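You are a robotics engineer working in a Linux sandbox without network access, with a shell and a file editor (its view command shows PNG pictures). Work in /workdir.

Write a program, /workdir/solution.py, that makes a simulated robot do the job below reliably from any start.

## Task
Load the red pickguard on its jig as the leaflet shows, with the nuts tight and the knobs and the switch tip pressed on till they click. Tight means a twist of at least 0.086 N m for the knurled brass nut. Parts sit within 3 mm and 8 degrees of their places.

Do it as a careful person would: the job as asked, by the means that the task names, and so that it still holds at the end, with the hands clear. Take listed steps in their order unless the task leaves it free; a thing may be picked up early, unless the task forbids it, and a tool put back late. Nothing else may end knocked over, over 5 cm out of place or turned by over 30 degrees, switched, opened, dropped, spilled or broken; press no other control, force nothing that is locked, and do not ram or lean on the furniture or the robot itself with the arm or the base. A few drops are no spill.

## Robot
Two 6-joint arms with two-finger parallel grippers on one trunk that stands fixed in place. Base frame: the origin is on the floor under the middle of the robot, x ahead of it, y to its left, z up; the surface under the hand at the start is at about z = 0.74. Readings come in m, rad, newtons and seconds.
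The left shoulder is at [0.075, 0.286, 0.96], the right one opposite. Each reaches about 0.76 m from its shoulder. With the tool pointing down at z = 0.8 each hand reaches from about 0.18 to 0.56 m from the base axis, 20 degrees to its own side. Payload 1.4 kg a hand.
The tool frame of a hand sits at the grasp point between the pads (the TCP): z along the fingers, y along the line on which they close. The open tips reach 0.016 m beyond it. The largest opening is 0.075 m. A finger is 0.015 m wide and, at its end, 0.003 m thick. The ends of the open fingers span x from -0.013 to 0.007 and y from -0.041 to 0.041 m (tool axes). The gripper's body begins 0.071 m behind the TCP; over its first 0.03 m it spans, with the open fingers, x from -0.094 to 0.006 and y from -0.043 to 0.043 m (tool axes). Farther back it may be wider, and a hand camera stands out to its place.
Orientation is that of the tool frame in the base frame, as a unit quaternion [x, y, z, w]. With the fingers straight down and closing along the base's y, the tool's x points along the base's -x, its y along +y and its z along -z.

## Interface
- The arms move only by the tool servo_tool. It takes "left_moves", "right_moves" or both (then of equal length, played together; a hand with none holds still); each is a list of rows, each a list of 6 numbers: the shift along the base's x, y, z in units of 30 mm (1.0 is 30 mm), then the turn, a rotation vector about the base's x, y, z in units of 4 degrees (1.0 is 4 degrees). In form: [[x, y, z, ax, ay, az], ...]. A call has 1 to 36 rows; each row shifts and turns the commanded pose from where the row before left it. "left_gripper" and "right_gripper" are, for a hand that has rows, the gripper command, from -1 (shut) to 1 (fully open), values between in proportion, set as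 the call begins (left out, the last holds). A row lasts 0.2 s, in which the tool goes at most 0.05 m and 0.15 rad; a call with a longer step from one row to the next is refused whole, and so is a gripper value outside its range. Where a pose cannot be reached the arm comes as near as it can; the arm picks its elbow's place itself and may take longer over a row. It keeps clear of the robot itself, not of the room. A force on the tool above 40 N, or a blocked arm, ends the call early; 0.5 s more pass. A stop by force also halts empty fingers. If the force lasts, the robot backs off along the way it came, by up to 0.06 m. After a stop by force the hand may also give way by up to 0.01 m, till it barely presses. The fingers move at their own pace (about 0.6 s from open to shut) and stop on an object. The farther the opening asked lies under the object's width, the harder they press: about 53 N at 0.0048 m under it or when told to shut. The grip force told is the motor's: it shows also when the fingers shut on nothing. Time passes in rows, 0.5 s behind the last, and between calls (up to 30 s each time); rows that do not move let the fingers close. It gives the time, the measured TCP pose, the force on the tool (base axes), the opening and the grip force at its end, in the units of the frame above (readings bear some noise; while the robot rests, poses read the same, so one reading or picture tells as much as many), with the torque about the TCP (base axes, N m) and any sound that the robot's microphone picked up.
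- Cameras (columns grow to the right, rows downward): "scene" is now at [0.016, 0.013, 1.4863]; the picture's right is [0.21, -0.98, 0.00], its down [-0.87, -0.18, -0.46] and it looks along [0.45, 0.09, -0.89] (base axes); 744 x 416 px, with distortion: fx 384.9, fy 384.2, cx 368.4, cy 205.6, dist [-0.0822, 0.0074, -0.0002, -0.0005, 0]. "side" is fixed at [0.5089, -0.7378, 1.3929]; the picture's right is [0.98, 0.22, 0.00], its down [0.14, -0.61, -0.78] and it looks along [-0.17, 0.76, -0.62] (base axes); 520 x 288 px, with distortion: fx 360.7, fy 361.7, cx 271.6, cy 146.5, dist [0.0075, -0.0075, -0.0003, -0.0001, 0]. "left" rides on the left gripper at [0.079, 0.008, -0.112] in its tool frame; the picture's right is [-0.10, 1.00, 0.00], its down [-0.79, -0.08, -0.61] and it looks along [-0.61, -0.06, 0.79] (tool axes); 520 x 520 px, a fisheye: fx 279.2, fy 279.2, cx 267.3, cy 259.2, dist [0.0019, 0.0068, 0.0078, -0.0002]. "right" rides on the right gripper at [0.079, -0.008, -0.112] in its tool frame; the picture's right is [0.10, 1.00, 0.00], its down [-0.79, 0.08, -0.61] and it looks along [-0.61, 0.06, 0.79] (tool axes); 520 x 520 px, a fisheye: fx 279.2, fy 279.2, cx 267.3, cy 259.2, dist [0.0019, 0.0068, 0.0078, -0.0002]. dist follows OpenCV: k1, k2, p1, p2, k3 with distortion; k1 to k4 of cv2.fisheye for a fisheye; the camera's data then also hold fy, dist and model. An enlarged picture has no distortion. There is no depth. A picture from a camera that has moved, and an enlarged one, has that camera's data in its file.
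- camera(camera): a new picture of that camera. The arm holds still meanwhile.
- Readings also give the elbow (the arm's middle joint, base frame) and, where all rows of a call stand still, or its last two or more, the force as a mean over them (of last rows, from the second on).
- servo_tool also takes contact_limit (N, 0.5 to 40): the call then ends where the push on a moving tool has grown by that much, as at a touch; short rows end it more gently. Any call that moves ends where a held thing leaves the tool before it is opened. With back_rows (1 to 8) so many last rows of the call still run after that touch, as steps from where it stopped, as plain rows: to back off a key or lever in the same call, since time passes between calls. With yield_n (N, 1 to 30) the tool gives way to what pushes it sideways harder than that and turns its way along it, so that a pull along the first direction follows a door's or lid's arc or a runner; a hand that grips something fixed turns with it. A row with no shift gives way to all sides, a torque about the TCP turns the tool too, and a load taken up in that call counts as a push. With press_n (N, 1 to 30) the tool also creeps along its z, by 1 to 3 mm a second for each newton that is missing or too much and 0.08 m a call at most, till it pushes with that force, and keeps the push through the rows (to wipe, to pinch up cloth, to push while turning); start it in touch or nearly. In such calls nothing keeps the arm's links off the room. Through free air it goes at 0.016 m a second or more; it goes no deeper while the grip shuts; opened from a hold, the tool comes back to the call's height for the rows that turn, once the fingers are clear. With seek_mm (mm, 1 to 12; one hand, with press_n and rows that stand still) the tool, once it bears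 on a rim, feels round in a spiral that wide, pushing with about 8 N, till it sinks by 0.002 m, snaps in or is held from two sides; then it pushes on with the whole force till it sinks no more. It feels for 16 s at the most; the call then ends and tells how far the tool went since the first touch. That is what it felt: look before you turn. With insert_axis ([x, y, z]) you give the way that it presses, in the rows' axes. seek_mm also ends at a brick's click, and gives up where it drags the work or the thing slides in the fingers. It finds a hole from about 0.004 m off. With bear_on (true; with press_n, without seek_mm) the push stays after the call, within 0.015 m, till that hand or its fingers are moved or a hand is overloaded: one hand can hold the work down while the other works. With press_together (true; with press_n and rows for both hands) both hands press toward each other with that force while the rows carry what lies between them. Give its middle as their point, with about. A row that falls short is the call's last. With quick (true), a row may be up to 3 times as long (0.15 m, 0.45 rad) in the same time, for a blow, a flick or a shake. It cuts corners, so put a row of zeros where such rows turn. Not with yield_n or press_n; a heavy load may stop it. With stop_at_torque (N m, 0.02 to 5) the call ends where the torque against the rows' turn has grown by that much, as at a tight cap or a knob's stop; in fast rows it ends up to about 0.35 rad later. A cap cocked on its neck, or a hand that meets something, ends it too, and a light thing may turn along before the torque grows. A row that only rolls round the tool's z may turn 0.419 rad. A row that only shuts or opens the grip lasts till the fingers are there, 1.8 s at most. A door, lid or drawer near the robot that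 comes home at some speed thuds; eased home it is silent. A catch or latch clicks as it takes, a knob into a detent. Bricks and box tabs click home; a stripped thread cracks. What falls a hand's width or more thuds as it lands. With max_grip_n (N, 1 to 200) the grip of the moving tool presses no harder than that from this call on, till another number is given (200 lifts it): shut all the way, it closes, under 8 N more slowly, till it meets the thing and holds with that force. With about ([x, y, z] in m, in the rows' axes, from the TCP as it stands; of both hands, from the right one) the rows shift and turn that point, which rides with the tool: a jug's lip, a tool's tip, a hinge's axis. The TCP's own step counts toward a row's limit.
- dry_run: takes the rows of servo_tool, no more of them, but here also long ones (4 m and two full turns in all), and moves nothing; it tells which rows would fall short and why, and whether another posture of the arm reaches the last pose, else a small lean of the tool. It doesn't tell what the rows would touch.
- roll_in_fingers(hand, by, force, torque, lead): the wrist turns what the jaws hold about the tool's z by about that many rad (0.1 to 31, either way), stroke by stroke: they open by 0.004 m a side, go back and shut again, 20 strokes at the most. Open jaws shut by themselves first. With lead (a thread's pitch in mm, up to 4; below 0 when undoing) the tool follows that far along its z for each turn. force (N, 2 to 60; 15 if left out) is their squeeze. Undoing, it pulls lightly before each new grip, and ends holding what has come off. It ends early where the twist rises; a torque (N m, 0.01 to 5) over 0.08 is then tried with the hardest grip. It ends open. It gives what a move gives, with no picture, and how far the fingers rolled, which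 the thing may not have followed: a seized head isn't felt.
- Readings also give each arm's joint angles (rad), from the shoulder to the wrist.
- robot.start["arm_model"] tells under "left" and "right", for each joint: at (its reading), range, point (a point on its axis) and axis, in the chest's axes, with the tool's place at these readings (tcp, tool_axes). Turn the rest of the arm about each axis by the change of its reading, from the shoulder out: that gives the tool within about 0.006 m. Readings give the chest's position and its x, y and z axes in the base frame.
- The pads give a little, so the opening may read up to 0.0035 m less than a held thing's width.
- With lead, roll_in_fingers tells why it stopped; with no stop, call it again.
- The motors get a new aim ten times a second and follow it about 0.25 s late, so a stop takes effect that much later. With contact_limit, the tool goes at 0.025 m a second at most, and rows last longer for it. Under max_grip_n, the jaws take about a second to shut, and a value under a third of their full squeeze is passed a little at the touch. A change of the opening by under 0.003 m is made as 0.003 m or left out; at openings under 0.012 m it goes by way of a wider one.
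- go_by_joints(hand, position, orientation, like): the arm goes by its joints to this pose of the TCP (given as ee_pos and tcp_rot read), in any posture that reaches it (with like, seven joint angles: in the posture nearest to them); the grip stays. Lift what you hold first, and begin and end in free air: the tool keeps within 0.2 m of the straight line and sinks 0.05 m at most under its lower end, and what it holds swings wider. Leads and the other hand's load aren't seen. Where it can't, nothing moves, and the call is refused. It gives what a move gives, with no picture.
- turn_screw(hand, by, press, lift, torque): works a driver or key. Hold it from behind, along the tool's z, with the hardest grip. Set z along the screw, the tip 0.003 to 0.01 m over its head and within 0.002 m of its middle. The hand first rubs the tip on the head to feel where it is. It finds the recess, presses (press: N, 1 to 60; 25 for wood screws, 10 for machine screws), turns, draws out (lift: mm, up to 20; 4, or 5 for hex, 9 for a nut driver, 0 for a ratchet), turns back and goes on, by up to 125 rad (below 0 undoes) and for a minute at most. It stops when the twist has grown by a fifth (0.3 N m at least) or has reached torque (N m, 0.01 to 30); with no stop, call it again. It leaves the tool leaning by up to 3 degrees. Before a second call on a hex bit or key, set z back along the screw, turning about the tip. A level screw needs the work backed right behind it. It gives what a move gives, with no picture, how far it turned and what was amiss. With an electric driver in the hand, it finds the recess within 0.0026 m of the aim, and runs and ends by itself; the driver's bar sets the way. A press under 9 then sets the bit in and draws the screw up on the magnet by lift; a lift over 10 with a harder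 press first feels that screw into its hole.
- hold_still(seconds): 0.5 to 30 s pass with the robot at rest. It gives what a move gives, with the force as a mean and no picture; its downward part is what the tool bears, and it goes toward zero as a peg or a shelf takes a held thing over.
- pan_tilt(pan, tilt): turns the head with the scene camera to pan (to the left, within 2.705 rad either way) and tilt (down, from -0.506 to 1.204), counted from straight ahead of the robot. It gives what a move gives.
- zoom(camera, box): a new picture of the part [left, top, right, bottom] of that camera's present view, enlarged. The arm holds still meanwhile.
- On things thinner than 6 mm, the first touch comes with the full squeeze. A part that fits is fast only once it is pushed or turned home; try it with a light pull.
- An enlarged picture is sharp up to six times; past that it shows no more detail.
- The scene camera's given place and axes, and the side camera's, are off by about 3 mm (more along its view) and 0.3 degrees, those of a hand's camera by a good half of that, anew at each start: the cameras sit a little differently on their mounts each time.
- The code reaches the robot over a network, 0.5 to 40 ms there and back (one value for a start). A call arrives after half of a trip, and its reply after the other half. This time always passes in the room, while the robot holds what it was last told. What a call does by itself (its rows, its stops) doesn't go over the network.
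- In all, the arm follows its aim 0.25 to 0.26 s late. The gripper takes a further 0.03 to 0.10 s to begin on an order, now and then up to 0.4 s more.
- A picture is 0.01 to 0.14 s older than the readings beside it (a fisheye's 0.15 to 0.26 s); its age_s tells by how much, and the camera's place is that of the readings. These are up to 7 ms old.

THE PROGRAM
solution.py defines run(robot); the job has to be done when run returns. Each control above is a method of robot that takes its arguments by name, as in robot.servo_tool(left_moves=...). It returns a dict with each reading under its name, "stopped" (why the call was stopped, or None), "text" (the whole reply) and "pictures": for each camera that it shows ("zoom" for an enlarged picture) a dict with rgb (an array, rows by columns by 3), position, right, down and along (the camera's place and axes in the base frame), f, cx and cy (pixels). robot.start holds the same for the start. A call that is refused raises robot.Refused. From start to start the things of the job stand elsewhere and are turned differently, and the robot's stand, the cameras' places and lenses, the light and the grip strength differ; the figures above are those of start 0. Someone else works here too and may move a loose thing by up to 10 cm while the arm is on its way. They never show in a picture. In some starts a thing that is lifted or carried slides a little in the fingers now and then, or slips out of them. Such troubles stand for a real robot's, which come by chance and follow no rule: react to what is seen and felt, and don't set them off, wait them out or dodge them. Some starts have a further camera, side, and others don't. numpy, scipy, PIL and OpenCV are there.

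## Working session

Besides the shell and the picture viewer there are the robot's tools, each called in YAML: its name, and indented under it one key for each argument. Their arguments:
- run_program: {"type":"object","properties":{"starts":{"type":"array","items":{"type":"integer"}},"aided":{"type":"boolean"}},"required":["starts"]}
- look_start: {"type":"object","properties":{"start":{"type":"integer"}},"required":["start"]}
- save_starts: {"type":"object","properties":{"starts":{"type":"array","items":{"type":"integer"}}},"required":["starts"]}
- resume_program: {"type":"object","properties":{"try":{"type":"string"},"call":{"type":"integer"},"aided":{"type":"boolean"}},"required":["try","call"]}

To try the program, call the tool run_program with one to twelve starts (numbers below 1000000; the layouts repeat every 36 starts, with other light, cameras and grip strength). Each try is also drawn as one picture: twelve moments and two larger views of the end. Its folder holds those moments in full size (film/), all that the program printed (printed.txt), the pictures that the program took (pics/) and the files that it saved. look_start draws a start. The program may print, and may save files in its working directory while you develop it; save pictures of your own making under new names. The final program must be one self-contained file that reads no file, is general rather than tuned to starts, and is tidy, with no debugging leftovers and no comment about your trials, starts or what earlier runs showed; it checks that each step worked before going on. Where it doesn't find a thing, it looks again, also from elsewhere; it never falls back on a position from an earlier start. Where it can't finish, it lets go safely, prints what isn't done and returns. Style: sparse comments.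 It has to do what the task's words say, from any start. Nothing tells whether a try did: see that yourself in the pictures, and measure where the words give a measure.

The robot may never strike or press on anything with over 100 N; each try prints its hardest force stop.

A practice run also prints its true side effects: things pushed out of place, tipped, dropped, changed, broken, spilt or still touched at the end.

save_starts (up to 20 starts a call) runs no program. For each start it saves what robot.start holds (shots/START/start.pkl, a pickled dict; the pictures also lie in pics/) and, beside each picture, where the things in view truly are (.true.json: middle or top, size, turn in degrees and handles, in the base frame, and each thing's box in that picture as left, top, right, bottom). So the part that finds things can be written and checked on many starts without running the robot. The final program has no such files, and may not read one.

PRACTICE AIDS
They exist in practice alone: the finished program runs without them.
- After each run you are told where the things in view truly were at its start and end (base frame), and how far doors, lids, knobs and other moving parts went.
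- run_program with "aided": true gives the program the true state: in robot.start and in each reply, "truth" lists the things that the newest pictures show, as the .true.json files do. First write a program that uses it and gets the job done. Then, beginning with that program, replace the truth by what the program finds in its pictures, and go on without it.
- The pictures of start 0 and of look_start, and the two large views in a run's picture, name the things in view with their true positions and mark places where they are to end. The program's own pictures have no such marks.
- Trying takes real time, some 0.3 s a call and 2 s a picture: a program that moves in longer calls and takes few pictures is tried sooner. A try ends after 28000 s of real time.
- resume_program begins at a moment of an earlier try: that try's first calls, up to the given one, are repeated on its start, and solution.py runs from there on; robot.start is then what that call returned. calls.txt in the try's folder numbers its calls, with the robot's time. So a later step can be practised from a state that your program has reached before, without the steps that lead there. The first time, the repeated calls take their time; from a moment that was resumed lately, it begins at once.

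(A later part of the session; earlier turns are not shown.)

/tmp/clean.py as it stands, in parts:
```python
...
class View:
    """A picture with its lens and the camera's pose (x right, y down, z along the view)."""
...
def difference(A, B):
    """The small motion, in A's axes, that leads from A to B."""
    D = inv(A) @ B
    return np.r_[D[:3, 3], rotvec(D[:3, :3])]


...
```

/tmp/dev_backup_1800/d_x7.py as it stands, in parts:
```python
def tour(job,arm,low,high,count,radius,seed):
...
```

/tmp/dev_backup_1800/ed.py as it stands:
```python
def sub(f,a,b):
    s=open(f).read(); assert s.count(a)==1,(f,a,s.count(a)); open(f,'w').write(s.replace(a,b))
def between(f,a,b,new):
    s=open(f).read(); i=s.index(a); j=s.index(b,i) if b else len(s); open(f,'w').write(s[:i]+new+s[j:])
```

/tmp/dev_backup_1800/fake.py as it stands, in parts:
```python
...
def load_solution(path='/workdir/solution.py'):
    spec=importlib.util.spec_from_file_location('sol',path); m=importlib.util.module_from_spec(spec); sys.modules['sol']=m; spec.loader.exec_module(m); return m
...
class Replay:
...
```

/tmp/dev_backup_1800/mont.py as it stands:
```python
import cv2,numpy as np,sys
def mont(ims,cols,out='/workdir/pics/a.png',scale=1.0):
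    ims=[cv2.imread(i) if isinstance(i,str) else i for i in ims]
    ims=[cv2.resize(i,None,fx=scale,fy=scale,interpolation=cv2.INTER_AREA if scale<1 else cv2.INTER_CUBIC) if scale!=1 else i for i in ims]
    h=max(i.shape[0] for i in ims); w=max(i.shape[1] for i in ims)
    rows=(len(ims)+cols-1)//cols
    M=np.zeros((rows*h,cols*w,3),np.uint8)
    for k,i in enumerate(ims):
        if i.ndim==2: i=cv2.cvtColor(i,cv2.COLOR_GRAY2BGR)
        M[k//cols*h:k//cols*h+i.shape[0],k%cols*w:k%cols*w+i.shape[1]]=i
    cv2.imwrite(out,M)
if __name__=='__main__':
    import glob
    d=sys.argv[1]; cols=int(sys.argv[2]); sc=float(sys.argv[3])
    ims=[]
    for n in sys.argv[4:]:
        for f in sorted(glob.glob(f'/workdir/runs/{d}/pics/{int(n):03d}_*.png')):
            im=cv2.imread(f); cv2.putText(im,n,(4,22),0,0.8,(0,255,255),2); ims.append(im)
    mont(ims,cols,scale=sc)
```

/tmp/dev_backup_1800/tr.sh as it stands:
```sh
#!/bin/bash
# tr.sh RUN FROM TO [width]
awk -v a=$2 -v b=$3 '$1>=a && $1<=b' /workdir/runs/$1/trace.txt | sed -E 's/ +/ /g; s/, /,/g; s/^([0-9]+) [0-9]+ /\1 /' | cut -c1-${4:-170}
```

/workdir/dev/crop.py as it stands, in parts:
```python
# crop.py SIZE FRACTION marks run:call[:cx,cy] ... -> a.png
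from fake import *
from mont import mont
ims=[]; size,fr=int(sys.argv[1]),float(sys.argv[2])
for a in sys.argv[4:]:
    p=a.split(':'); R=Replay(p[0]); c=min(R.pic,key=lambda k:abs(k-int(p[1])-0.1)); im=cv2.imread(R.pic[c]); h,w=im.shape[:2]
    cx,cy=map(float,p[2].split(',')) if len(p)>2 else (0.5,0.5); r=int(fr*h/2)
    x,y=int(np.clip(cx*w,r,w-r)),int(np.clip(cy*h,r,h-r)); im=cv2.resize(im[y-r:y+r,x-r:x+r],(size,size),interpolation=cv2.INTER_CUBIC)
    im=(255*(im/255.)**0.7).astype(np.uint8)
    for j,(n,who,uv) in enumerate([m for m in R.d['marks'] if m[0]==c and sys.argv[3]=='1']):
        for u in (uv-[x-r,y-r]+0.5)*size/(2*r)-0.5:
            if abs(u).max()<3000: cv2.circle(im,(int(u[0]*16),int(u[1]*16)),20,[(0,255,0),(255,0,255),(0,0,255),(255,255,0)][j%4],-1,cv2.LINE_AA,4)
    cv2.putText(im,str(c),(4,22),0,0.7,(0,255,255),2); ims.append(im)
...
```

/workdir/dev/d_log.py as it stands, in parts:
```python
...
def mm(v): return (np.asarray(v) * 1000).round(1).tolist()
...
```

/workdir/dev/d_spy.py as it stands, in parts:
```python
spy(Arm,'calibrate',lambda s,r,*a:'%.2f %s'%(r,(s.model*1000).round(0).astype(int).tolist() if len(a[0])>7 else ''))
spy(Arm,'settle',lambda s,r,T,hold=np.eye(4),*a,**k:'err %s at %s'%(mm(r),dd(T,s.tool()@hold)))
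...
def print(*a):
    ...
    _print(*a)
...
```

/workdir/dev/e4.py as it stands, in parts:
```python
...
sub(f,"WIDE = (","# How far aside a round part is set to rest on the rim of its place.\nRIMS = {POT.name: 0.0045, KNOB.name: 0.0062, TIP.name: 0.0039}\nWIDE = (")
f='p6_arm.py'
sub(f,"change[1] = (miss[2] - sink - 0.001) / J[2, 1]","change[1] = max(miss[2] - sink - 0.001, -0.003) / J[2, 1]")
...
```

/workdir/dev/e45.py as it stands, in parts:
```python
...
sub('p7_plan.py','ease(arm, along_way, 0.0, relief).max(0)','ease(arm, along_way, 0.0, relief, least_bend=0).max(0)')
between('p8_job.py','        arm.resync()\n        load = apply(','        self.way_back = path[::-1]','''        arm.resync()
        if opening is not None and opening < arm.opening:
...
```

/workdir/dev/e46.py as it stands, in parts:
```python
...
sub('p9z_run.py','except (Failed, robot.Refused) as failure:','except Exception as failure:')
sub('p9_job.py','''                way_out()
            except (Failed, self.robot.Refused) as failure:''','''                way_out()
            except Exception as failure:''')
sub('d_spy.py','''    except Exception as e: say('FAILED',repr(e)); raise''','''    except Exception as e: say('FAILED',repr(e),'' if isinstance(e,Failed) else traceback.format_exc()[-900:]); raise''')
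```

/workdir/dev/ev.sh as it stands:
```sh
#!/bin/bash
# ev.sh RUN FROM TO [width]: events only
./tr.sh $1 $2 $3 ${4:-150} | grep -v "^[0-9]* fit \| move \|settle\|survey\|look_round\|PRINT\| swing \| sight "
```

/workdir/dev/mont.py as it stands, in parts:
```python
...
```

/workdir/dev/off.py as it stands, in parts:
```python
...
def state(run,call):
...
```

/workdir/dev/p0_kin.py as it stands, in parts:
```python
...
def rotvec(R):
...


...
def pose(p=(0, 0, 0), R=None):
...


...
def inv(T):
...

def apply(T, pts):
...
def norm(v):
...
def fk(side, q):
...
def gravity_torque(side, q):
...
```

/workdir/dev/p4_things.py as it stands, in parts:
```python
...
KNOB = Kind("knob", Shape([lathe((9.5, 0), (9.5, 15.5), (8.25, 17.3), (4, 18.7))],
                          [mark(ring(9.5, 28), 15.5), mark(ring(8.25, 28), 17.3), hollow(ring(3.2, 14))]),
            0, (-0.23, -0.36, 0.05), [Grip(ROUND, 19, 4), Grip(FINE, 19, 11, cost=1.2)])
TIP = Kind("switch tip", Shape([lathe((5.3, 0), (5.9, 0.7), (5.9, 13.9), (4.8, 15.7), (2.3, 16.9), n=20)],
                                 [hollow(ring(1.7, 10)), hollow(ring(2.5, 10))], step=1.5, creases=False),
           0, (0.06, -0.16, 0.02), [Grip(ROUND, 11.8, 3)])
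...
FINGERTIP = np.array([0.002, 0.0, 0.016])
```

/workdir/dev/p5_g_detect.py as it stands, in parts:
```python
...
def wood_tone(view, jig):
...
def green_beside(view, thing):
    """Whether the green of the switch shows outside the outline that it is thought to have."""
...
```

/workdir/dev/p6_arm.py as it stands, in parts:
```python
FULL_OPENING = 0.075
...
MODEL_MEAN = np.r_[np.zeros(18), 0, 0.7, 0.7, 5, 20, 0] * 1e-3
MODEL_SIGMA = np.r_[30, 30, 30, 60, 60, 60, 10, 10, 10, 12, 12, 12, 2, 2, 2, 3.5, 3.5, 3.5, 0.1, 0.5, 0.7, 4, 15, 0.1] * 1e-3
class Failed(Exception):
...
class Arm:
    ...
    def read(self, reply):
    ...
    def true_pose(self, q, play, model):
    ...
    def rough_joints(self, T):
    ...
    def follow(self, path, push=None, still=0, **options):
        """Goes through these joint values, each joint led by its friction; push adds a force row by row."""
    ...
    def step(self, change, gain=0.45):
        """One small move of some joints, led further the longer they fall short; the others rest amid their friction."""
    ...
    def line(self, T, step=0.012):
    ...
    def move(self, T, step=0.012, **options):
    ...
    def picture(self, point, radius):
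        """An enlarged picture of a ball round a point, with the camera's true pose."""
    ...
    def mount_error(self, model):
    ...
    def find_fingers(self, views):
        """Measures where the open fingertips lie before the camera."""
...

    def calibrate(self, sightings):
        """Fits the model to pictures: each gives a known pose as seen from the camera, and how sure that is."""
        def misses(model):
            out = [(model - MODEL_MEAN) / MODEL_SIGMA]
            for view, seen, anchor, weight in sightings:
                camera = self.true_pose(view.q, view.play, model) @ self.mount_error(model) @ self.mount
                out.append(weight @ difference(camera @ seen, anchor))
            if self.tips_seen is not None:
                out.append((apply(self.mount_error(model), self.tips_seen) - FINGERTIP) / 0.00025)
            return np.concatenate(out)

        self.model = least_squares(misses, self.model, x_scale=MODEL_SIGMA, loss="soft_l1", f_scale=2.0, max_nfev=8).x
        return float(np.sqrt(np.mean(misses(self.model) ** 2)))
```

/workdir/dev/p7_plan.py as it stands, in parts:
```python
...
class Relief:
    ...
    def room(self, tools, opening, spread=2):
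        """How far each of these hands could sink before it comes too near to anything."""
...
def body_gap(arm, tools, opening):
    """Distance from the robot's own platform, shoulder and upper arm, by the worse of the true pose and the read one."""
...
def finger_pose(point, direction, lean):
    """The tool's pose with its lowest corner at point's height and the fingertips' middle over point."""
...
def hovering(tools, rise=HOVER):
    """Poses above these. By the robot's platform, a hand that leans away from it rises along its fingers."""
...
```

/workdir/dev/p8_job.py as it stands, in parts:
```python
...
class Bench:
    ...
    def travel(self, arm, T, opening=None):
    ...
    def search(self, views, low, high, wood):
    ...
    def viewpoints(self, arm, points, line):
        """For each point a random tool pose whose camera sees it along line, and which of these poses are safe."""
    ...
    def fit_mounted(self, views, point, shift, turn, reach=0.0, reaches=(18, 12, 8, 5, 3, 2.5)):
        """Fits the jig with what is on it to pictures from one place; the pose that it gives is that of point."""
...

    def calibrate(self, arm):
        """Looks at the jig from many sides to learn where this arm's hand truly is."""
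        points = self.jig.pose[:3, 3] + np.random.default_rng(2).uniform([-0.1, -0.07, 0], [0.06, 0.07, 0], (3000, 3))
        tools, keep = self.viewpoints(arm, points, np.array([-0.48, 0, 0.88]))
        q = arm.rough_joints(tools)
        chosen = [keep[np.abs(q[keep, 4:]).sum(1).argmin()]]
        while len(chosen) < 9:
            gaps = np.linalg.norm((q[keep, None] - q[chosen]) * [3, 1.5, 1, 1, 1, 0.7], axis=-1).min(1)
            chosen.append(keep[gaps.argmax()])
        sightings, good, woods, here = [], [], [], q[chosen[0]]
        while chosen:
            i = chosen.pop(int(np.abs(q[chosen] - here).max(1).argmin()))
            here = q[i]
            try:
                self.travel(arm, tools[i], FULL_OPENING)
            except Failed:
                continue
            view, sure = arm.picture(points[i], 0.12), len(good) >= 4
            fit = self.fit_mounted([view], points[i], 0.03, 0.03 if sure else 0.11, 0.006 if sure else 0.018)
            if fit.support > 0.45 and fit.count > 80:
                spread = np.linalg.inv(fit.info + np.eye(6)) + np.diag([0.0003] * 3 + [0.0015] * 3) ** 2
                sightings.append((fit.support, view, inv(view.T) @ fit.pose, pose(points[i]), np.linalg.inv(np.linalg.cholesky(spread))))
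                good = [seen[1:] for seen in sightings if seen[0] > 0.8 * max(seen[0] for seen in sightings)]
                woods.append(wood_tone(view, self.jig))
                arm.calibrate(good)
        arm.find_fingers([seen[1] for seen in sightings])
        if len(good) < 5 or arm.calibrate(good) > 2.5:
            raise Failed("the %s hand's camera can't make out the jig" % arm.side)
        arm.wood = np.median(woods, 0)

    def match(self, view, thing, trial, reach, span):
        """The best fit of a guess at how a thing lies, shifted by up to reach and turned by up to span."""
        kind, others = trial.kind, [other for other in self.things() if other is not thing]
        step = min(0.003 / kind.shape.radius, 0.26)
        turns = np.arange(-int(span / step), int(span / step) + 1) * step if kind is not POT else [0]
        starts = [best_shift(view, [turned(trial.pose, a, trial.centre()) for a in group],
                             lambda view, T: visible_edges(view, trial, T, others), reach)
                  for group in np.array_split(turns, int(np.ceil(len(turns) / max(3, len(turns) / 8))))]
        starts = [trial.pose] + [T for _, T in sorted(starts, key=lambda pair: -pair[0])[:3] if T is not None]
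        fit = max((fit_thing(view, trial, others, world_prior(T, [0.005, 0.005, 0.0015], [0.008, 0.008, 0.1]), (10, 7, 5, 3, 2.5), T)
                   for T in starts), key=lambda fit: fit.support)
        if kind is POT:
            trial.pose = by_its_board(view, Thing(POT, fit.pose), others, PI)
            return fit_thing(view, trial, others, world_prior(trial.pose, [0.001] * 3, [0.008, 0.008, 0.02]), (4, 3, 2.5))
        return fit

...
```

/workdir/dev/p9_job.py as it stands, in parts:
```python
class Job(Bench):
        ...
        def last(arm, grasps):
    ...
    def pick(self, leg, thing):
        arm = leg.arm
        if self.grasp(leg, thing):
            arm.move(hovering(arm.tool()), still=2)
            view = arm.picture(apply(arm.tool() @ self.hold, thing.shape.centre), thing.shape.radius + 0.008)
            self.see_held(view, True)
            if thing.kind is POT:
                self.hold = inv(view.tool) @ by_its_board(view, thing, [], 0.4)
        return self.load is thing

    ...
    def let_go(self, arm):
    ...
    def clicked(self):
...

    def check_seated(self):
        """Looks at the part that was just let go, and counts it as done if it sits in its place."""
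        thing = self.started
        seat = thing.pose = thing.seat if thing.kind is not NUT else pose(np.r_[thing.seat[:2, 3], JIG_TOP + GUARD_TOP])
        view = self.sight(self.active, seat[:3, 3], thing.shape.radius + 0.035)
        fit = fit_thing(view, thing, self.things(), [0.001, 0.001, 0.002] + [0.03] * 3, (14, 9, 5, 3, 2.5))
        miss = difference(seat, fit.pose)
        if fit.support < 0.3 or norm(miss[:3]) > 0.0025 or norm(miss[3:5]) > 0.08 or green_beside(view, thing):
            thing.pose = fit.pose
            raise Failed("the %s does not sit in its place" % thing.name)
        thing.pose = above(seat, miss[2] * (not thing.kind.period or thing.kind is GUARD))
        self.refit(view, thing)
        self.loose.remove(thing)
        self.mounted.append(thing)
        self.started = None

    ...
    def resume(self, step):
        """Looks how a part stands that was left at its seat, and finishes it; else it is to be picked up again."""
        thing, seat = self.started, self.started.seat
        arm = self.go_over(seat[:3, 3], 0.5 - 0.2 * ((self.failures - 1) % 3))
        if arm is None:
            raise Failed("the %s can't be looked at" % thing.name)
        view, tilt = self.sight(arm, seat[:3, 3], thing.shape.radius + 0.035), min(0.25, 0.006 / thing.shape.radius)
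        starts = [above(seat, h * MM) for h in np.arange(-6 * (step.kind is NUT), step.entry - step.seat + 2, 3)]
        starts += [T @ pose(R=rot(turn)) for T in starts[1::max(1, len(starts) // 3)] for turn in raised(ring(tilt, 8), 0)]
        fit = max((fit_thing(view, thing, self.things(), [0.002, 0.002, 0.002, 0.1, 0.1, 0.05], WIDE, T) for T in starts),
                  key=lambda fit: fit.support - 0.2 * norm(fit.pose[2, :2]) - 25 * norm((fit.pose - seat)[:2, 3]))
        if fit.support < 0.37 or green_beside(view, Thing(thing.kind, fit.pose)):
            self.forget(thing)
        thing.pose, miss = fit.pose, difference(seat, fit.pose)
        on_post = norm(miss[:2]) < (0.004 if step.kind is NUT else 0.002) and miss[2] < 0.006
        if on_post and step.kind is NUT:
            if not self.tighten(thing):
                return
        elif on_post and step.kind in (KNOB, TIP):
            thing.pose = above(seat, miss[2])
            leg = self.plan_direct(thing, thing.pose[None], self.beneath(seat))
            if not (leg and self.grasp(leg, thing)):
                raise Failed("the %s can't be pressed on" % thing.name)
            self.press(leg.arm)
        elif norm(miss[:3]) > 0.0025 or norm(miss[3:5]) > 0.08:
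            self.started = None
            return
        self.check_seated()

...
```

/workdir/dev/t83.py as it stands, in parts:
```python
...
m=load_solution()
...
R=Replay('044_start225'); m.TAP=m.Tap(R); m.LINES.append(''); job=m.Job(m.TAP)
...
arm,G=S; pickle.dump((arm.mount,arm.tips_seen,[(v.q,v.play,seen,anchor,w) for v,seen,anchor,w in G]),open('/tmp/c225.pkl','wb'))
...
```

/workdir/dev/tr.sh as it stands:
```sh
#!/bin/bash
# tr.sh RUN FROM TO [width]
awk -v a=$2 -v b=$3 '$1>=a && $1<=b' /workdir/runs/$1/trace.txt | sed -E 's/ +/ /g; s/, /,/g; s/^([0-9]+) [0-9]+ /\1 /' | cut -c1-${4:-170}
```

```bash
cd /workdir/dev; for f in ../runs/04[0-4]_*/trace.txt; do grep -a -A1 "find_fingers (0)" $f | grep -a calibrate | awk '{print $4}'; done | sort -n | awk '{a[NR]=$1} END{print NR,a[1],a[int(NR/2)],a[int(NR*0.9)],a[NR-3],a[NR-2],a[NR-1],a[NR]}'; grep -a -h " calibrate (0)" ../runs/04[0-4]_*/trace.txt | awk '$4>1.3' | wc -l;  grep -a -c -E " calibrate \(0\) ([2-9]|1[0-9]|1\.[3-9])" ../runs/04[0-4]_*/trace.txt | grep -v ":0" | tr '\n' ' '; python crop.py 450 1.0 1 044_start225:23 044_start225:32 044_start225:35
```

```text
87 (0) (0) (0) (0) (0) (0) (0)
0
../runs/040_start73/trace.txt:1 ../runs/041_start109/trace.txt:1 ../runs/041_start117/trace.txt:2 ../runs/041_start122/trace.txt:1 ../runs/041_start125/trace.txt:3 ../runs/041_start144/trace.txt:2 ../runs/041_start148/trace.txt:1 ../runs/041_start149/trace.txt:1 ../runs/041_start150/trace.txt:1 ../runs/041_start152/trace.txt:1 ../runs/042_start180/trace.txt:2 ../runs/042_start182/trace.txt:1 ../runs/042_start183/trace.txt:1 ../runs/042_start186/trace.txt:1 ../runs/042_start188/trace.txt:2 ../runs/042_start189/trace.txt:8 ../runs/042_start191/trace.txt:3 ../runs/042_start193/trace.txt:1 ../runs/042_start194/trace.txt:1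 ../runs/042_start195/trace.txt:1 ../runs/042_start197/trace.txt:2 ../runs/043_start108/trace.txt:3 ../runs/043_start144/trace.txt:1 ../runs/043_start180/trace.txt:2 ../runs/043_start36/trace.txt:2 ../runs/043_start72/trace.txt:1 ../runs/044_start19/trace.txt:3 ../runs/044_start20/trace.txt:1 ../runs/044_start216/trace.txt:2 ../runs/044_start218/trace.txt:1 ../runs/044_start22/trace.txt:2 ../runs/044_start221/trace.txt:1 ../runs/044_start225/trace.txt:7 ../runs/044_start24/trace.txt:2 ../runs/044_start25/trace.txt:2 
```

View /workdir/pics/a.png

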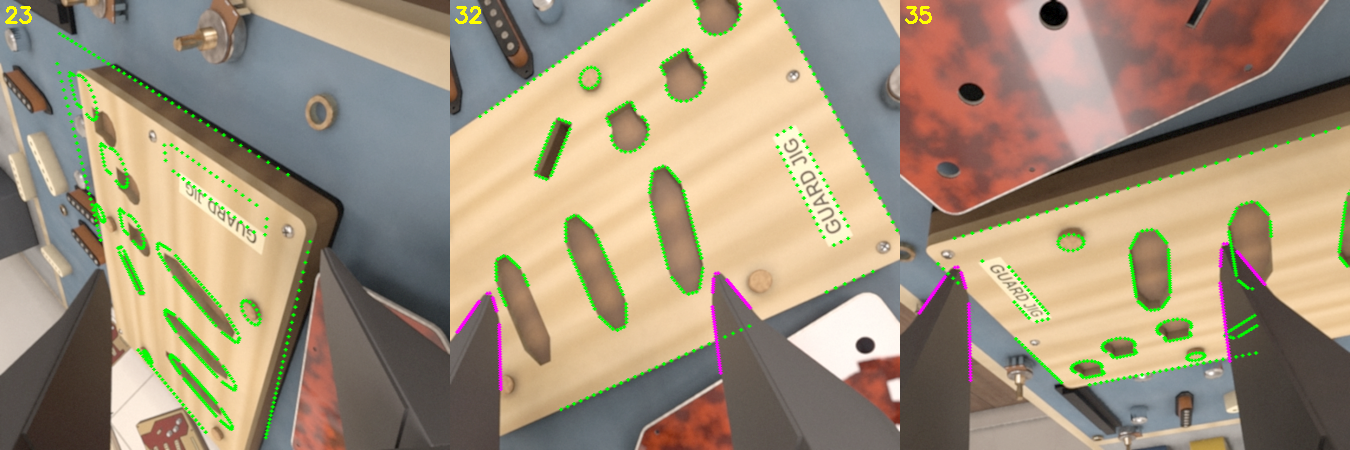

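```bash
cd /workdir/dev; cat >> t83.py <<'E'
g=[x for i,x in enumerate(G) if i!=3]; r=least_squares(misses,m.MODEL_MEAN,x_scale=m.MODEL_SIGMA,args=(g,)); model=r.x
for view,seen,anchor,weight in G:
    tool=anchor@m.inv(seen)@m.inv(arm.mount_error(model)@arm.mount); arm.model=model
    qq=least_squares(lambda q:m.difference(arm.true_pose(q,view.play,model),tool)*[1,1,1,.1,.1,.1],view.q).x
    print(view.call,view.q.round(2),((qq-view.q)*1000).round(),m.gravity_torque(arm.side,view.q).round(2))
for c in range(29,34):
    n,k,r=R.d['log'][c-1]; print(c,n,len(k.get('left_moves',[])),r.get('stopped'),r.get('time'),r.get('left_joint angles'),r.get('left_ft_force'),[p.get('age_s') for p in r['pictures'].values()], [x for x in r if 'reach' in x])
print(R.d['log'][30][2]['text'][-400:])
E
python t83.py 2>&1 | tail -22 | cut -c1-200;  for f in ../runs/04[0-4]_*/trace.txt; do grep -a -A1 "find_fingers (0)" $f | grep -a " calibrate" | awk -v f=$f '{print $4,f}' | sed 's/(0)//' ; done | head -3; grep -a " calibrate \|fit_mounted" ../runs/042_start189/trace.txt | head -40 | cut -c1-150
```

```text
26 [-0.5  0.2  2.2  0.2 -0.   1.4] [-1.  2. -2. -0.  2. -2.] [ 0.   6.7  5.2  0.8  0.  -0. ]
29 [-0.9  0.4  2.   0.2  0.4  1.8] [ 2.  2.  3. -7.  0. -1.] [ 0.   8.2  4.9  0.7 -0.2 -0. ]
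32 [-0.2  1.2  0.6  1.5 -0.7  1.3] [ -3. -51.  -4. -52.   6.  -2.] [ 0.  12.7  5.  -0.2  0.4 -0. ]
35 [-0.2  0.9  1.   1.4 -0.4 -1.6] [-1. -6. 10. -6.  1.  0.] [ 0.  11.3  5.  -0.1  0.2 -0. ]
38 [-0.6  0.6  1.6  0.7 -0.3 -2. ] [ 0.  0. -6.  6.  2. -1.] [0.  9.8 5.2 0.4 0.1 0. ]
41 [-1.   0.5  1.7  0.7  0.5 -1.7] [-4.  6. -7.  5.  6.  3.] [ 0.   9.3  5.2  0.4 -0.3  0. ]
44 [-0.6  0.3  2.6 -0.5  0.1 -1.6] [-0. -3. -0.  4. -0.  1.] [ 0.   6.   3.8  1.1 -0.1  0. ]
29 zoom 0 None None None None [0.206] []
30 go_by_joints 0 None 51.8 [0.932, 0.419, 0.0, 2.023, 0.237, 2.002, 1.836] [0.6, 0.3, 0.2] [] []
31 servo_tool 18 None 56.4 [0.169, 1.18, 0.0, 0.592, 1.508, 0.869, 1.321] [2.2, -0.7, -0.5] [] []
32 zoom 0 None None None None [0.211] []
33 go_by_joints 0 None 57.6 [0.169, 1.194, 0.0, 0.569, 1.525, 0.871, 1.321] [1.2, 0.2, 0.8] [] []
ce: [0.14, 0.43, -0.25]
right_moment: [0.03, 0.0, -0.04]
right_width: 0.075
right_grip_force: 0.0
right_joint angles: [-1.904, 0.209, 0.0, 1.552, 1.382, 1.574, -0.003]
right_elbow: [0.0348, -0.3711, 1.218]
left joints allow a turn about the tool's z of: [0.0, -0.698]
chest position: [-0.0, 0.0001, 0.9602]
chest axes: [[1.0, 0.0, 0.0], [0.0, 1.0, 0.0], [0.0, 0.0, 1.0]]
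head pan, tilt: [0.15, 1.052]
 ../runs/040_start110/trace.txt
 ../runs/040_start73/trace.txt
 ../runs/040_start80/trace.txt
20 34    fit fit_mounted sup 0.83 n 308 [-4.7, 19.9, -13.0] [4.5, 4.9, -1.2]
20 34    calibrate (0) 5.40 
23 39    fit fit_mounted sup 0.34 n 524 [-33.3, 12.7, 24.8] [1.4, 7.7, 0.9]
26 43    fit fit_mounted sup 0.79 n 434 [-2.1, -7.5, -13.4] [0.2, 3.9, -0.7]
26 43    calibrate (0) 1.54 
29 47    fit fit_mounted sup 0.79 n 543 [-1.4, -1.2, 1.8] [-0.6, -0.5, -0.2]
29 47    calibrate (0) 0.72 
32 53    fit fit_mounted sup 0.85 n 373 [-2.0, 0.2, -4.5] [0.8, 1.7, -0.1]
32 53    calibrate (0) 1.19 
36 63    fit fit_mounted sup 0.84 n 397 [3.0, -0.6, 3.5] [-0.2, -0.7, 0.2]
36 63    calibrate (0) 1.65 
39 68    fit fit_mounted sup 0.85 n 352 [0.7, 3.8, -0.6] [0.1, 0.0, 0.2]
39 68    calibrate (0) 1.92 
42 73    fit fit_mounted sup 0.85 n 448 [-0.7, 0.9, -0.9] [0.2, -0.1, -0.2]
42 73    calibrate (0) 1.95 
45 77    fit fit_mounted sup 0.81 n 532 [1.0, 0.3, -2.1] [0.3, 0.0, -0.0]
45 77    calibrate (0) 2.02 [8, -5, -2, -110, -9, 16, -24, 1, 4, 9, -8, 1, -1, -1, -1, 1, 0, 0, 0, 1, 1, 5, 9, 0]
45 77    calibrate (0) 2.04 [7, -7, -3, -108, -9, 18, -23, 1, 2, 9, -7, 1, -1, 0, -2, 1, 1, 1, 0, 1, 1, 4, 4, 0]
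50 98    fit fit_mounted sup 0.82 n 382 [-1.1, 10.1, 6.7] [1.0, -3.3, 2.5]
50 98    calibrate (0) 2.79 
53 102    fit fit_mounted sup 0.76 n 542 [0.3, -8.1, -5.7] [-1.2, -2.0, 0.1]
53 102    calibrate (0) 0.88 
56 106    fit fit_mounted sup 0.81 n 390 [-1.7, -0.9, -1.7] [0.2, 0.3, -0.0]
56 106    calibrate (0) 0.52 
59 112    fit fit_mounted sup 0.75 n 380 [-0.5, -1.4, 0.5] [-0.2, -0.0, -0.2]
59 112    calibrate (0) 0.53 
62 116    fit fit_mounted sup 0.83 n 328 [0.0, 0.3, 0.4] [-0.2, -0.2, -0.0]
62 116    calibrate (0) 0.55 
65 122    fit fit_mounted sup 0.81 n 397 [0.8, 0.9, -0.4] [0.2, -0.0, -0.1]
65 122    calibrate (0) 0.58 
69 132    fit fit_mounted sup 0.82 n 406 [-0.1, -0.2, -0.1] [-0.0, -0.0, -0.1]
69 132    calibrate (0) 0.57 
72 138    fit fit_mounted sup 0.82 n 315 [0.4, 0.2, 0.1] [0.0, -0.2, -0.1]
72 138    calibrate (0) 0.58 [-8, 0, 4, 65, 31, -38, 19, 1, -5, -6, -21, -1, 0, 0, 1, 1, 1, 0, 0, 1, 1, 5, 14, 0]
75 142    fit fit_mounted sup 0.80 n 459 [0.5, -0.3, -0.4] [-0.0, -0.1, 0.1]
75 142    calibrate (0) 0.61 [-7, 2, 5, 63, 31, -38, 19, 1, -5, -6, -21, -1, 0, 0, 1, 1, 0, 0, 0, 1, 1, 5, 15, 0]
75 142    calibrate (0) 0.60 [-7, 2, 5, 63, 31, -39, 19, 1, -5, -6, -20, -1, 0, 0, 1, 1, 0, -1, 0, 1, 1, 5, 14, 0]
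91 168    fit fit_mounted sup 0.56 n 139 [1.7, 0.3, 1.0] [0.1, -0.0, -0.1]
94 170    fit fit_mounted sup 0.73 n 139 [-0.2, 0.2, -0.4] [0.0, -0.1, -0.0]
103 176    fit fit_mounted sup 0.67 n 160 [-0.6, 0.4, -1.0] [-0.1, 0.1, 0.1]
```

```bash
cd /workdir/dev; cat > t84.py <<'E'
from fake import *
m=load_solution()
from scipy.spatial.transform import Rotation
import sys
def scan(run,show=False):
    R=Replay(run); last={}; out=[]
    mount={s:m.inv(m.pose(R.start[s+'_ee_pos'],Rotation.from_quat(R.start[s+'_tcp_rot']).as_matrix()))@m.View(R.start['pictures'][s]).T for s in m.SIDES}
    for c,(n,k,r) in enumerate(R.d['log'],1):
        if 'left_ee_pos' in r: last=r
        if n=='zoom' and k['camera']!='scene':
            s=k['camera']; p=r['pictures']['zoom']; T=m.pose(last[s+'_ee_pos'],Rotation.from_quat(last[s+'_tcp_rot']).as_matrix())@mount[s]
            out.append((c,np.linalg.norm(np.array(p['position'])-T[:3,3])*1000,last[s+'_joint angles'][3]))
    return out
for run in ('044_start225','042_start189'): print([(c,round(d,1),q) for c,d,q in scan(run)[:10]])
o=np.array(sum([scan('044_start%d'%s) for s in (18,19,21,22)],[])); print(np.percentile(o[:,1],[50,90,99,100]))
R=Replay('044_start225'); print(np.round(R.d['log'][30][1]['left_moves'],2)[-8:]); print([l for l in R.d['log'][30][2]['text'].split('\n') if not l.startswith('right')])
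E
python t84.py
```

```text
[(20, np.float64(1.0), 1.101), (23, np.float64(1.0), 2.182), (26, np.float64(1.1), 2.208), (29, np.float64(0.9), 2.023), (32, np.float64(2.6), 0.592), (35, np.float64(2.0), 1.004), (38, np.float64(2.7), 1.597), (41, np.float64(2.5), 1.663), (44, np.float64(2.6), 2.566)]
[(20, np.float64(1.0), 1.059), (23, np.float64(1.2), 2.166), (26, np.float64(1.9), 2.204), (29, np.float64(2.1), 2.018), (32, np.float64(1.7), 0.698), (36, np.float64(1.9), 0.949), (39, np.float64(2.3), 1.648), (42, np.float64(1.8), 1.93), (45, np.float64(2.1), 2.567), (50, np.float64(0.5), 1.653)]
[0.7 1.5 2.2 2.5]
[[ 0.3  0.5  0.3 -1.   0.9  0.4]
 [ 0.3  0.5  0.4 -1.1  0.9  0.5]
 [ 0.3  0.5  0.4 -1.1  0.8  0.6]
 [ 0.6  0.3  0.2 -1.  -0.5  0.4]
 [ 0.2  0.1  0.1 -0.4 -0.3  0.2]
 [ 0.   0.   0.   0.   0.   0. ]
 [ 0.   0.   0.   0.   0.   0. ]
 [ 0.   0.   0.   0.   0.   0. ]]
['time: 56.4', 'left_ee_pos: [0.5112, 0.0811, 0.9002]', 'left_tcp_rot: [-0.53, 0.773, -0.208, -0.28]', 'left_ft_force: [2.2, -0.7, -0.5]', 'left_mean force: [1.34, 0.14, 0.07]', 'left_moment: [0.02, -0.02, 0.03]', 'left_width: 0.075', 'left_grip_force: 0.2', 'left_joint angles: [0.169, 1.18, 0.0, 0.592, 1.508, 0.869, 1.321]', 'left_elbow: [0.3198, 0.256, 1.061]', "left joints allow a turn about the tool's z of: [0.0, -0.698]", 'chest position: [-0.0, 0.0001, 0.9602]', 'chest axes: [[1.0, 0.0, 0.0], [0.0, 1.0, 0.0], [0.0, 0.0, 1.0]]', 'head pan, tilt: [0.15, 1.052]']
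```

```bash
cd /workdir/dev; python - <<'E'
from ed import *
between('p6_arm.py','''    def calibrate(self, sightings):''',None,'''    def calibrate(self, sightings):
        """Fits the model to pictures, each a known pose as seen from the camera; gives those that agree with each other."""
        def misses(model, used):
            out = [(model - MODEL_MEAN) / MODEL_SIGMA]
            for view, seen, anchor, weight in used:
                camera = self.true_pose(view.q, view.play, model) @ self.mount_error(model) @ self.mount
                out.append(weight @ difference(camera @ seen, anchor))
            if self.tips_seen is not None:
                out.append((apply(self.mount_error(model), self.tips_seen) - FINGERTIP) / 0.00025)
            return np.concatenate(out)

        def fitted(used):
            fit = least_squares(misses, self.model, x_scale=MODEL_SIGMA, max_nfev=10, args=(used,))
            return np.sqrt(np.mean(fit.fun ** 2)), fit.x, used

        error, model, used = fitted(sightings)
        while error > 1.3 and len(used) > 3:
            error, model, used = min((fitted(used[:i] + used[i + 1:]) for i in range(len(used))), key=lambda option: option[0])
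        self.model = model
        return used
''')
between('p8_job.py','''    def calibrate(self, arm):''','''    def match(self''','''    def tour(self, arm, seed):
        """Points of the jig, each with a tool pose that shows it, in postures that differ as much as they can."""
        points = self.jig.pose[:3, 3] + np.random.default_rng(seed).uniform([-0.1, -0.07, 0], [0.06, 0.07, 0], (3000, 3))
        tools, keep = self.viewpoints(arm, points, np.array([-0.48, 0, 0.88]))
        q = arm.rough_joints(tools)
        chosen = [keep[np.abs(q[keep, 4:]).sum(1).argmin()]]
        while len(chosen) < 9:
            gaps = np.linalg.norm((q[keep, None] - q[chosen]) * [3, 1.5, 1, 1, 1, 0.7], axis=-1).min(1)
            chosen.append(keep[gaps.argmax()])
        i = chosen[0]
        while chosen:
            i = chosen.pop(int(np.abs(q[chosen] - q[i]).max(1).argmin()))
            if arm.rough_joints(tools[i])[2] > 0.85:
                yield points[i], tools[i]

    def calibrate(self, arm):
        """Looks at the jig from many sides to learn where this arm's hand truly is."""
        sightings, good, woods = [], [], []
        for point, T in (stop for seed in (2, 3, 4) for stop in self.tour(arm, seed)):
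            try:
                self.travel(arm, T, FULL_OPENING)
            except Failed:
                continue
            view, sure = arm.picture(point, 0.12), len(good) >= 4
            fit = self.fit_mounted([view], point, 0.03, 0.03 if sure else 0.11, 0.006 if sure else 0.018)
            if fit.support > 0.45 and fit.count > 80:
                spread = np.linalg.inv(fit.info + np.eye(6)) + np.diag([0.0003] * 3 + [0.0015] * 3) ** 2
                sightings.append((fit.support, view, inv(view.T) @ fit.pose, pose(point), np.linalg.inv(np.linalg.cholesky(spread))))
                good = arm.calibrate([seen[1:] for seen in sightings if seen[0] > 0.8 * max(seen[0] for seen in sightings)])
                woods.append(wood_tone(view, self.jig))
            if len(good) == 9:
                break
        arm.find_fingers([seen[1] for seen in sightings])
        if len(good) < 5 or len(arm.calibrate(good)) < 5:
            raise Failed("the %s hand's camera can't make out the jig" % arm.side)
        arm.wood = np.median(woods, 0)

''')
sub('d_spy.py','''lambda s,r,*a:'%.2f %s'%(r,(s.model*1000).round(0).astype(int).tolist() if len(a[0])>7 else ''))''','''lambda s,r,*a:'%d of %d %s'%(len(r),len(a[0]),(s.model*1000).round(0).astype(int).tolist() if len(a[0])>8 else ''))''')
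f='p9_job.py'
sub(f,'''        miss = difference(seat, fit.pose)
        if fit.support < 0.3 or norm(miss[:3]) > 0.0025 or norm(miss[3:5]) > 0.08 or green_beside(view, thing):
''','''        miss = difference(seat, fit.pose)
        if fit.support < 0.3 or not self.is_home(thing, miss) or green_beside(view, thing):
''')
sub(f,'''    def check_seated(self):''','''    def is_home(self, thing, miss):
        """Whether a part that seems this far from its seat is in it. One that has clicked is fast, and isn't pulled at again."""
        leeway = 2.5 if thing.kind in (KNOB, TIP) and self.clicked() else 1.0
        return norm(miss[:3]) < 0.0025 * leeway and norm(miss[3:5]) < 0.08 * leeway

    def check_seated(self):''')
sub(f,'''        elif on_post and step.kind in (KNOB, TIP):''','''        elif on_post and step.kind in (KNOB, TIP) and not self.clicked():''')
sub(f,'''        elif norm(miss[:3]) > 0.0025 or norm(miss[3:5]) > 0.08:''','''        elif not self.is_home(thing, miss):''')
sub(f,'''            arm.move(hovering(arm.tool()), still=2)
''','''            start = arm.tool()
            if not arm.follow(arm.line(hovering(start)), still=2):
                raise Failed("the %s arm was stopped" % arm.side)
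            if (hovering(start) - arm.tool())[2, 3] > 0.008:
                arm.move(start)
                self.let_go(arm)
                raise Failed("the %s is stuck" % thing.name)
''')
E
python - <<'E'
import glob,re,numpy as np
v=[]
for f in glob.glob('/workdir/runs/04[0-4]_*/trace.txt'):
    L=open(f).read().split('\n')
    for i,l in enumerate(L[2:-1],2):
        if ' move (' in l and 'grip (1)' in L[i-1] and 'grip (1)' in L[i-2] and 'see_held' in L[i+1]:
            v.append((eval(re.search(r'\[.*?\]',l).group(0))[2],f.split('/')[3],l.split()[0]))
v.sort(); print(len(v),v[:6])
E
./ev.sh 044_start216 1085 1272 170 | grep -v "grip\|see_held" | head -50
```

```text
789 [(-11.5, '044_start19', '2098'), (-6.2, '041_start125', '246'), (-6.0, '042_start197', '83'), (-5.9, '042_start193', '167'), (-5.7, '042_start188', '224'), (-5.5, '042_start183', '203')]
1087 at_rest (0) nut [162.5,-123.7,742.5] tilt 0 sup 0.61
1087 inspect (3) nut [162.5,-123.7,740.0] -0
1087 slide (12) SLID
1093 bear True 3.0 [164.4,-101.9,742.3] [2.9,0.1,2.4]
1094 bear True 3.0 [166.4,-106.2,741.7] [0.3,1.7,0.9]
1095 bear True 3.0 [169.0,-115.1,741.7] [0.1,3.1,2.5]
1099 at_rest (0) nut [160.8,-128.5,742.5] tilt 0 sup 0.61
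1099 inspect (3) nut [160.8,-128.5,740.0] 0
1099 slide (12) SLID
1105 bear True 3.0 [159.9,-144.1,742.5] [-1.2,-0.2,2.3]
1106 bear True 3.0 [161.9,-132.2,742.5] [-0.7,-0.8,2.7]
1107 bear True 3.0 [161.6,-122.5,742.5] [-0.2,-0.6,2.1]
1111 at_rest (0) lying nut [164.3,-109.5,747.5] tilt 0 sup 0.16
1111 FAILED Failed('the nut is not where it was') 
1127 at_rest (0) lying nut [256.6,-21.6,777.5] tilt 0 sup 0.59
1130 at_rest (0) lying nut [233.7,-5.0,785.2] tilt 0 sup 0.49
1130 any_way (0) lying nut [256.6,-21.6,777.5] tilt 0 sup 0.44
1130 inspect (7) lying nut [256.6,-21.6,770.0] 90
1130 STEP 14 nut
1133 at_rest (0) lying nut [256.4,-21.4,777.4] tilt 0 sup 0.45
1136 at_rest (0) lying nut [259.2,-21.3,777.5] tilt 0 sup 0.57
1136 any_way (0) PROPPED nut [254.7,-16.8,735.4] tilt 122 sup 0.71
1136 inspect (6) nut [254.7,-16.8,727.9] 0
1136 FAILED Failed('the nut is out of reach') 
1148 STEP 14 nut
1152 at_rest (0) lying nut [266.9,-15.8,777.5] tilt 0 sup 0.48
1155 at_rest (0) lying nut [262.6,-15.8,777.5] tilt 0 sup 0.48
1155 any_way (0) PROPPED nut [258.8,-20.9,766.4] tilt 84 sup 0.49
1155 inspect (7) nut [258.8,-20.9,758.7] 0
1161 bear True 3.0 [240.5,-22.4,769.9] [-1.0,1.1,3.5]
1162 bear True 3.0 [243.4,-21.0,770.0] [-2.4,0.4,2.8]
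1163 bear True 3.0 [247.7,-20.4,770.2] [-4.2,-0.2,2.3]
1167 at_rest (0) lying nut [284.7,-15.3,777.5] tilt 0 sup 0.49
1170 at_rest (0) lying nut [266.3,-15.4,777.5] tilt 0 sup 0.49
1170 any_way (0) PROPPED nut [262.1,-20.6,765.8] tilt 85 sup 0.54
1170 inspect (6) nut [262.1,-20.6,758.1] 0
1170 slide (15) SLID
1176 bear True 3.0 [240.1,-21.2,771.3] [-0.8,0.0,2.6]
1177 bear True 3.0 [242.9,-19.2,771.4] [-3.6,0.3,3.3]
1178 bear True 3.0 [247.4,-17.6,771.7] [-3.0,-0.5,3.0]
1182 at_rest (0) lying nut [295.4,-15.7,777.5] tilt 0 sup 0.50
1185 at_rest (0) lying nut [250.1,-18.0,777.5] tilt 0 sup 0.43
1185 any_way (0) PROPPED nut [252.9,-21.2,764.7] tilt 84 sup 0.55
1185 inspect (6) nut [252.9,-21.2,757.0] -0
1185 slide (15) SLID
1191 bear True 3.0 [281.9,-22.7,771.4] [0.4,-1.5,3.7]
1192 bear True 3.0 [278.3,-24.4,771.8] [1.8,-0.8,3.2]
1193 bear True 3.0 [272.2,-25.3,771.7] [3.9,-1.0,1.9]
1197 at_rest (0) nut [260.3,-20.1,742.5] tilt 0 sup 0.24
1200 at_rest (0) lying nut [273.1,-15.6,785.2] tilt 0 sup 0.59
```

```bash
cd /workdir/dev; grep -a "survey (\|look_round (" ../runs/044_start216/trace.txt | cut -c1-330 | head -3; ./ev.sh 044_start216 1040 1086 170 | grep -v "grip\|see_held" | tail -8; python crop.py 340 1.0 1 044_start216:1111 044_start216:1127 044_start216:1136 044_start216:1197; cat > t85.py <<'E'
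from off import *
R,job=state('044_start216',1080)
nut=[t for t in job.loose if t.name=='nut'][0]; print(m.mm(nut.pose[:3,3]),m.mm(job.jig.pose[:3,3]),m.mm(job.fixtures['bar'].pose[:3,3]),[m.mm(a.model[6:9]) for a in job.arms])
relief=job.relief(nut); P=nut.pose[:3,3]; arm=job.arms[1]
for l in (-8,-12,-16,-20):
  for d in (85,90,95):
    T=m.finger_pose(P+[0,0,0.0016],np.radians(d),np.radians(l))[None]; q=arm.rough_joints(T)
    print(l,d,'room',m.mm(relief.room(T,0.0275)),'gap',m.mm(m.body_gap(arm,T,0.0275)),'read tcp',m.mm(m.fk('right',q[0])[:3,3]-T[0,:3,3]),np.degrees(m.rotvec(m.fk('right',q[0])[:3,:3]@T[0,:3,:3].T)).round(1))
E
python t85.py
```

```text
18 13    survey (10) jig [365.2, 87.6, 770.0] pickgua(328,337,761|2) coil(482,-119,740|111) coil(426,-91,740|83) coil(289,-291,740|91) cover(348,-142,740|88) cover(461,-238,740|78) cover(667,-238,740|7) pot(380,-72,740|91) pot(398,-257,740|-154) knob(309,-179,740|0) knob(577,-193,740|-0) knob(243,-183,740|-0) nut(244,-250,740|-0
97 205    look_round (20) pickgua(328,337,761|2) coil(482,-119,740|111) coil(426,-91,740|83) coil(289,-291,740|91) cover(348,-142,740|88) cover(461,-238,740|78) cover(667,-238,740|7) pot(380,-72,740|91) pot(398,-257,740|-154) knob(309,-179,740|0) knob(577,-193,740|-0) knob(243,-183,740|-0) nut(244,-250,740|-0) lying s(392,235,74
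279 421    survey (11) jig [365.2, 87.6, 770.0] pot(176,-271,740|-175) nut(185,-30,740|0) nut(161,-148,740|0) switch(186,405,740|91) pickgua(328,337,761|2) cover(489,-167,740|82) cover(667,-238,740|7) pot(380,-72,740|91) pot(398,-257,740|-152) knob(577,-193,740|0) knob(309,-179,740|-0) knob(243,-183,740|-0) nut(244,-250,740|-0) 
1070 bear True 3.0 [159.9,-142.6,742.5] [-0.9,-1.7,2.7]
1071 bear True 3.0 [161.1,-133.0,742.5] [0.4,-2.6,3.0]
1075 at_rest (0) nut [163.3,-118.5,742.5] tilt 0 sup 0.62
1075 inspect (3) nut [163.3,-118.5,740.0] -1
1075 slide (12) SLID
1081 bear True 3.0 [164.2,-98.0,742.1] [0.0,-0.7,1.9]
1082 bear True 3.0 [167.5,-104.3,742.1] [0.3,1.9,0.1]
1083 bear True 3.0 [170.1,-111.8,741.8] [0.0,1.0,1.0]
[161.2, -147.6, 740.0] [365.2, 87.6, 770.0] [197.5, -148.9, 740.0] [[3.6, 1.3, -1.2], [-9.0, 3.9, -1.5]]
-8 85 room [1.5] gap [-3.8] read tcp [3.5, 3.5, 6.1] [ 2.4  3.2 -1.6]
-8 90 room [1.5] gap [-0.2] read tcp [3.3, 3.4, 6.0] [ 2.3  3.2 -1.6]
-8 95 room [1.5] gap [-3.8] read tcp [3.2, 3.4, 5.9] [ 2.3  3.2 -1.6]
-12 85 room [0.1] gap [-0.2] read tcp [3.9, 3.6, 6.3] [ 2.4  3.1 -1.8]
-12 90 room [0.1] gap [3.4] read tcp [3.7, 3.5, 6.2] [ 2.4  3.1 -1.8]
-12 95 room [0.1] gap [-0.2] read tcp [3.5, 3.5, 6.1] [ 2.3  3.2 -1.8]
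-16 85 room [-1.3] gap [3.9] read tcp [4.4, 3.6, 6.5] [ 2.4  3.  -1.9]
-16 90 room [-1.3] gap [7.5] read tcp [4.1, 3.6, 6.3] [ 2.4  3.  -1.9]
-16 95 room [-1.3] gap [3.9] read tcp [3.9, 3.6, 6.2] [ 2.3  3.1 -1.9]
-20 85 room [-2.9] gap [7.4] read tcp [4.8, 3.7, 6.6] [ 2.4  2.9 -2. ]
-20 90 room [-2.9] gap [11.0] read tcp [4.5, 3.7, 6.4] [ 2.4  3.  -2.1]
-20 95 room [-2.9] gap [7.4] read tcp [4.2, 3.7, 6.3] [ 2.3  3.  -2.1]
```

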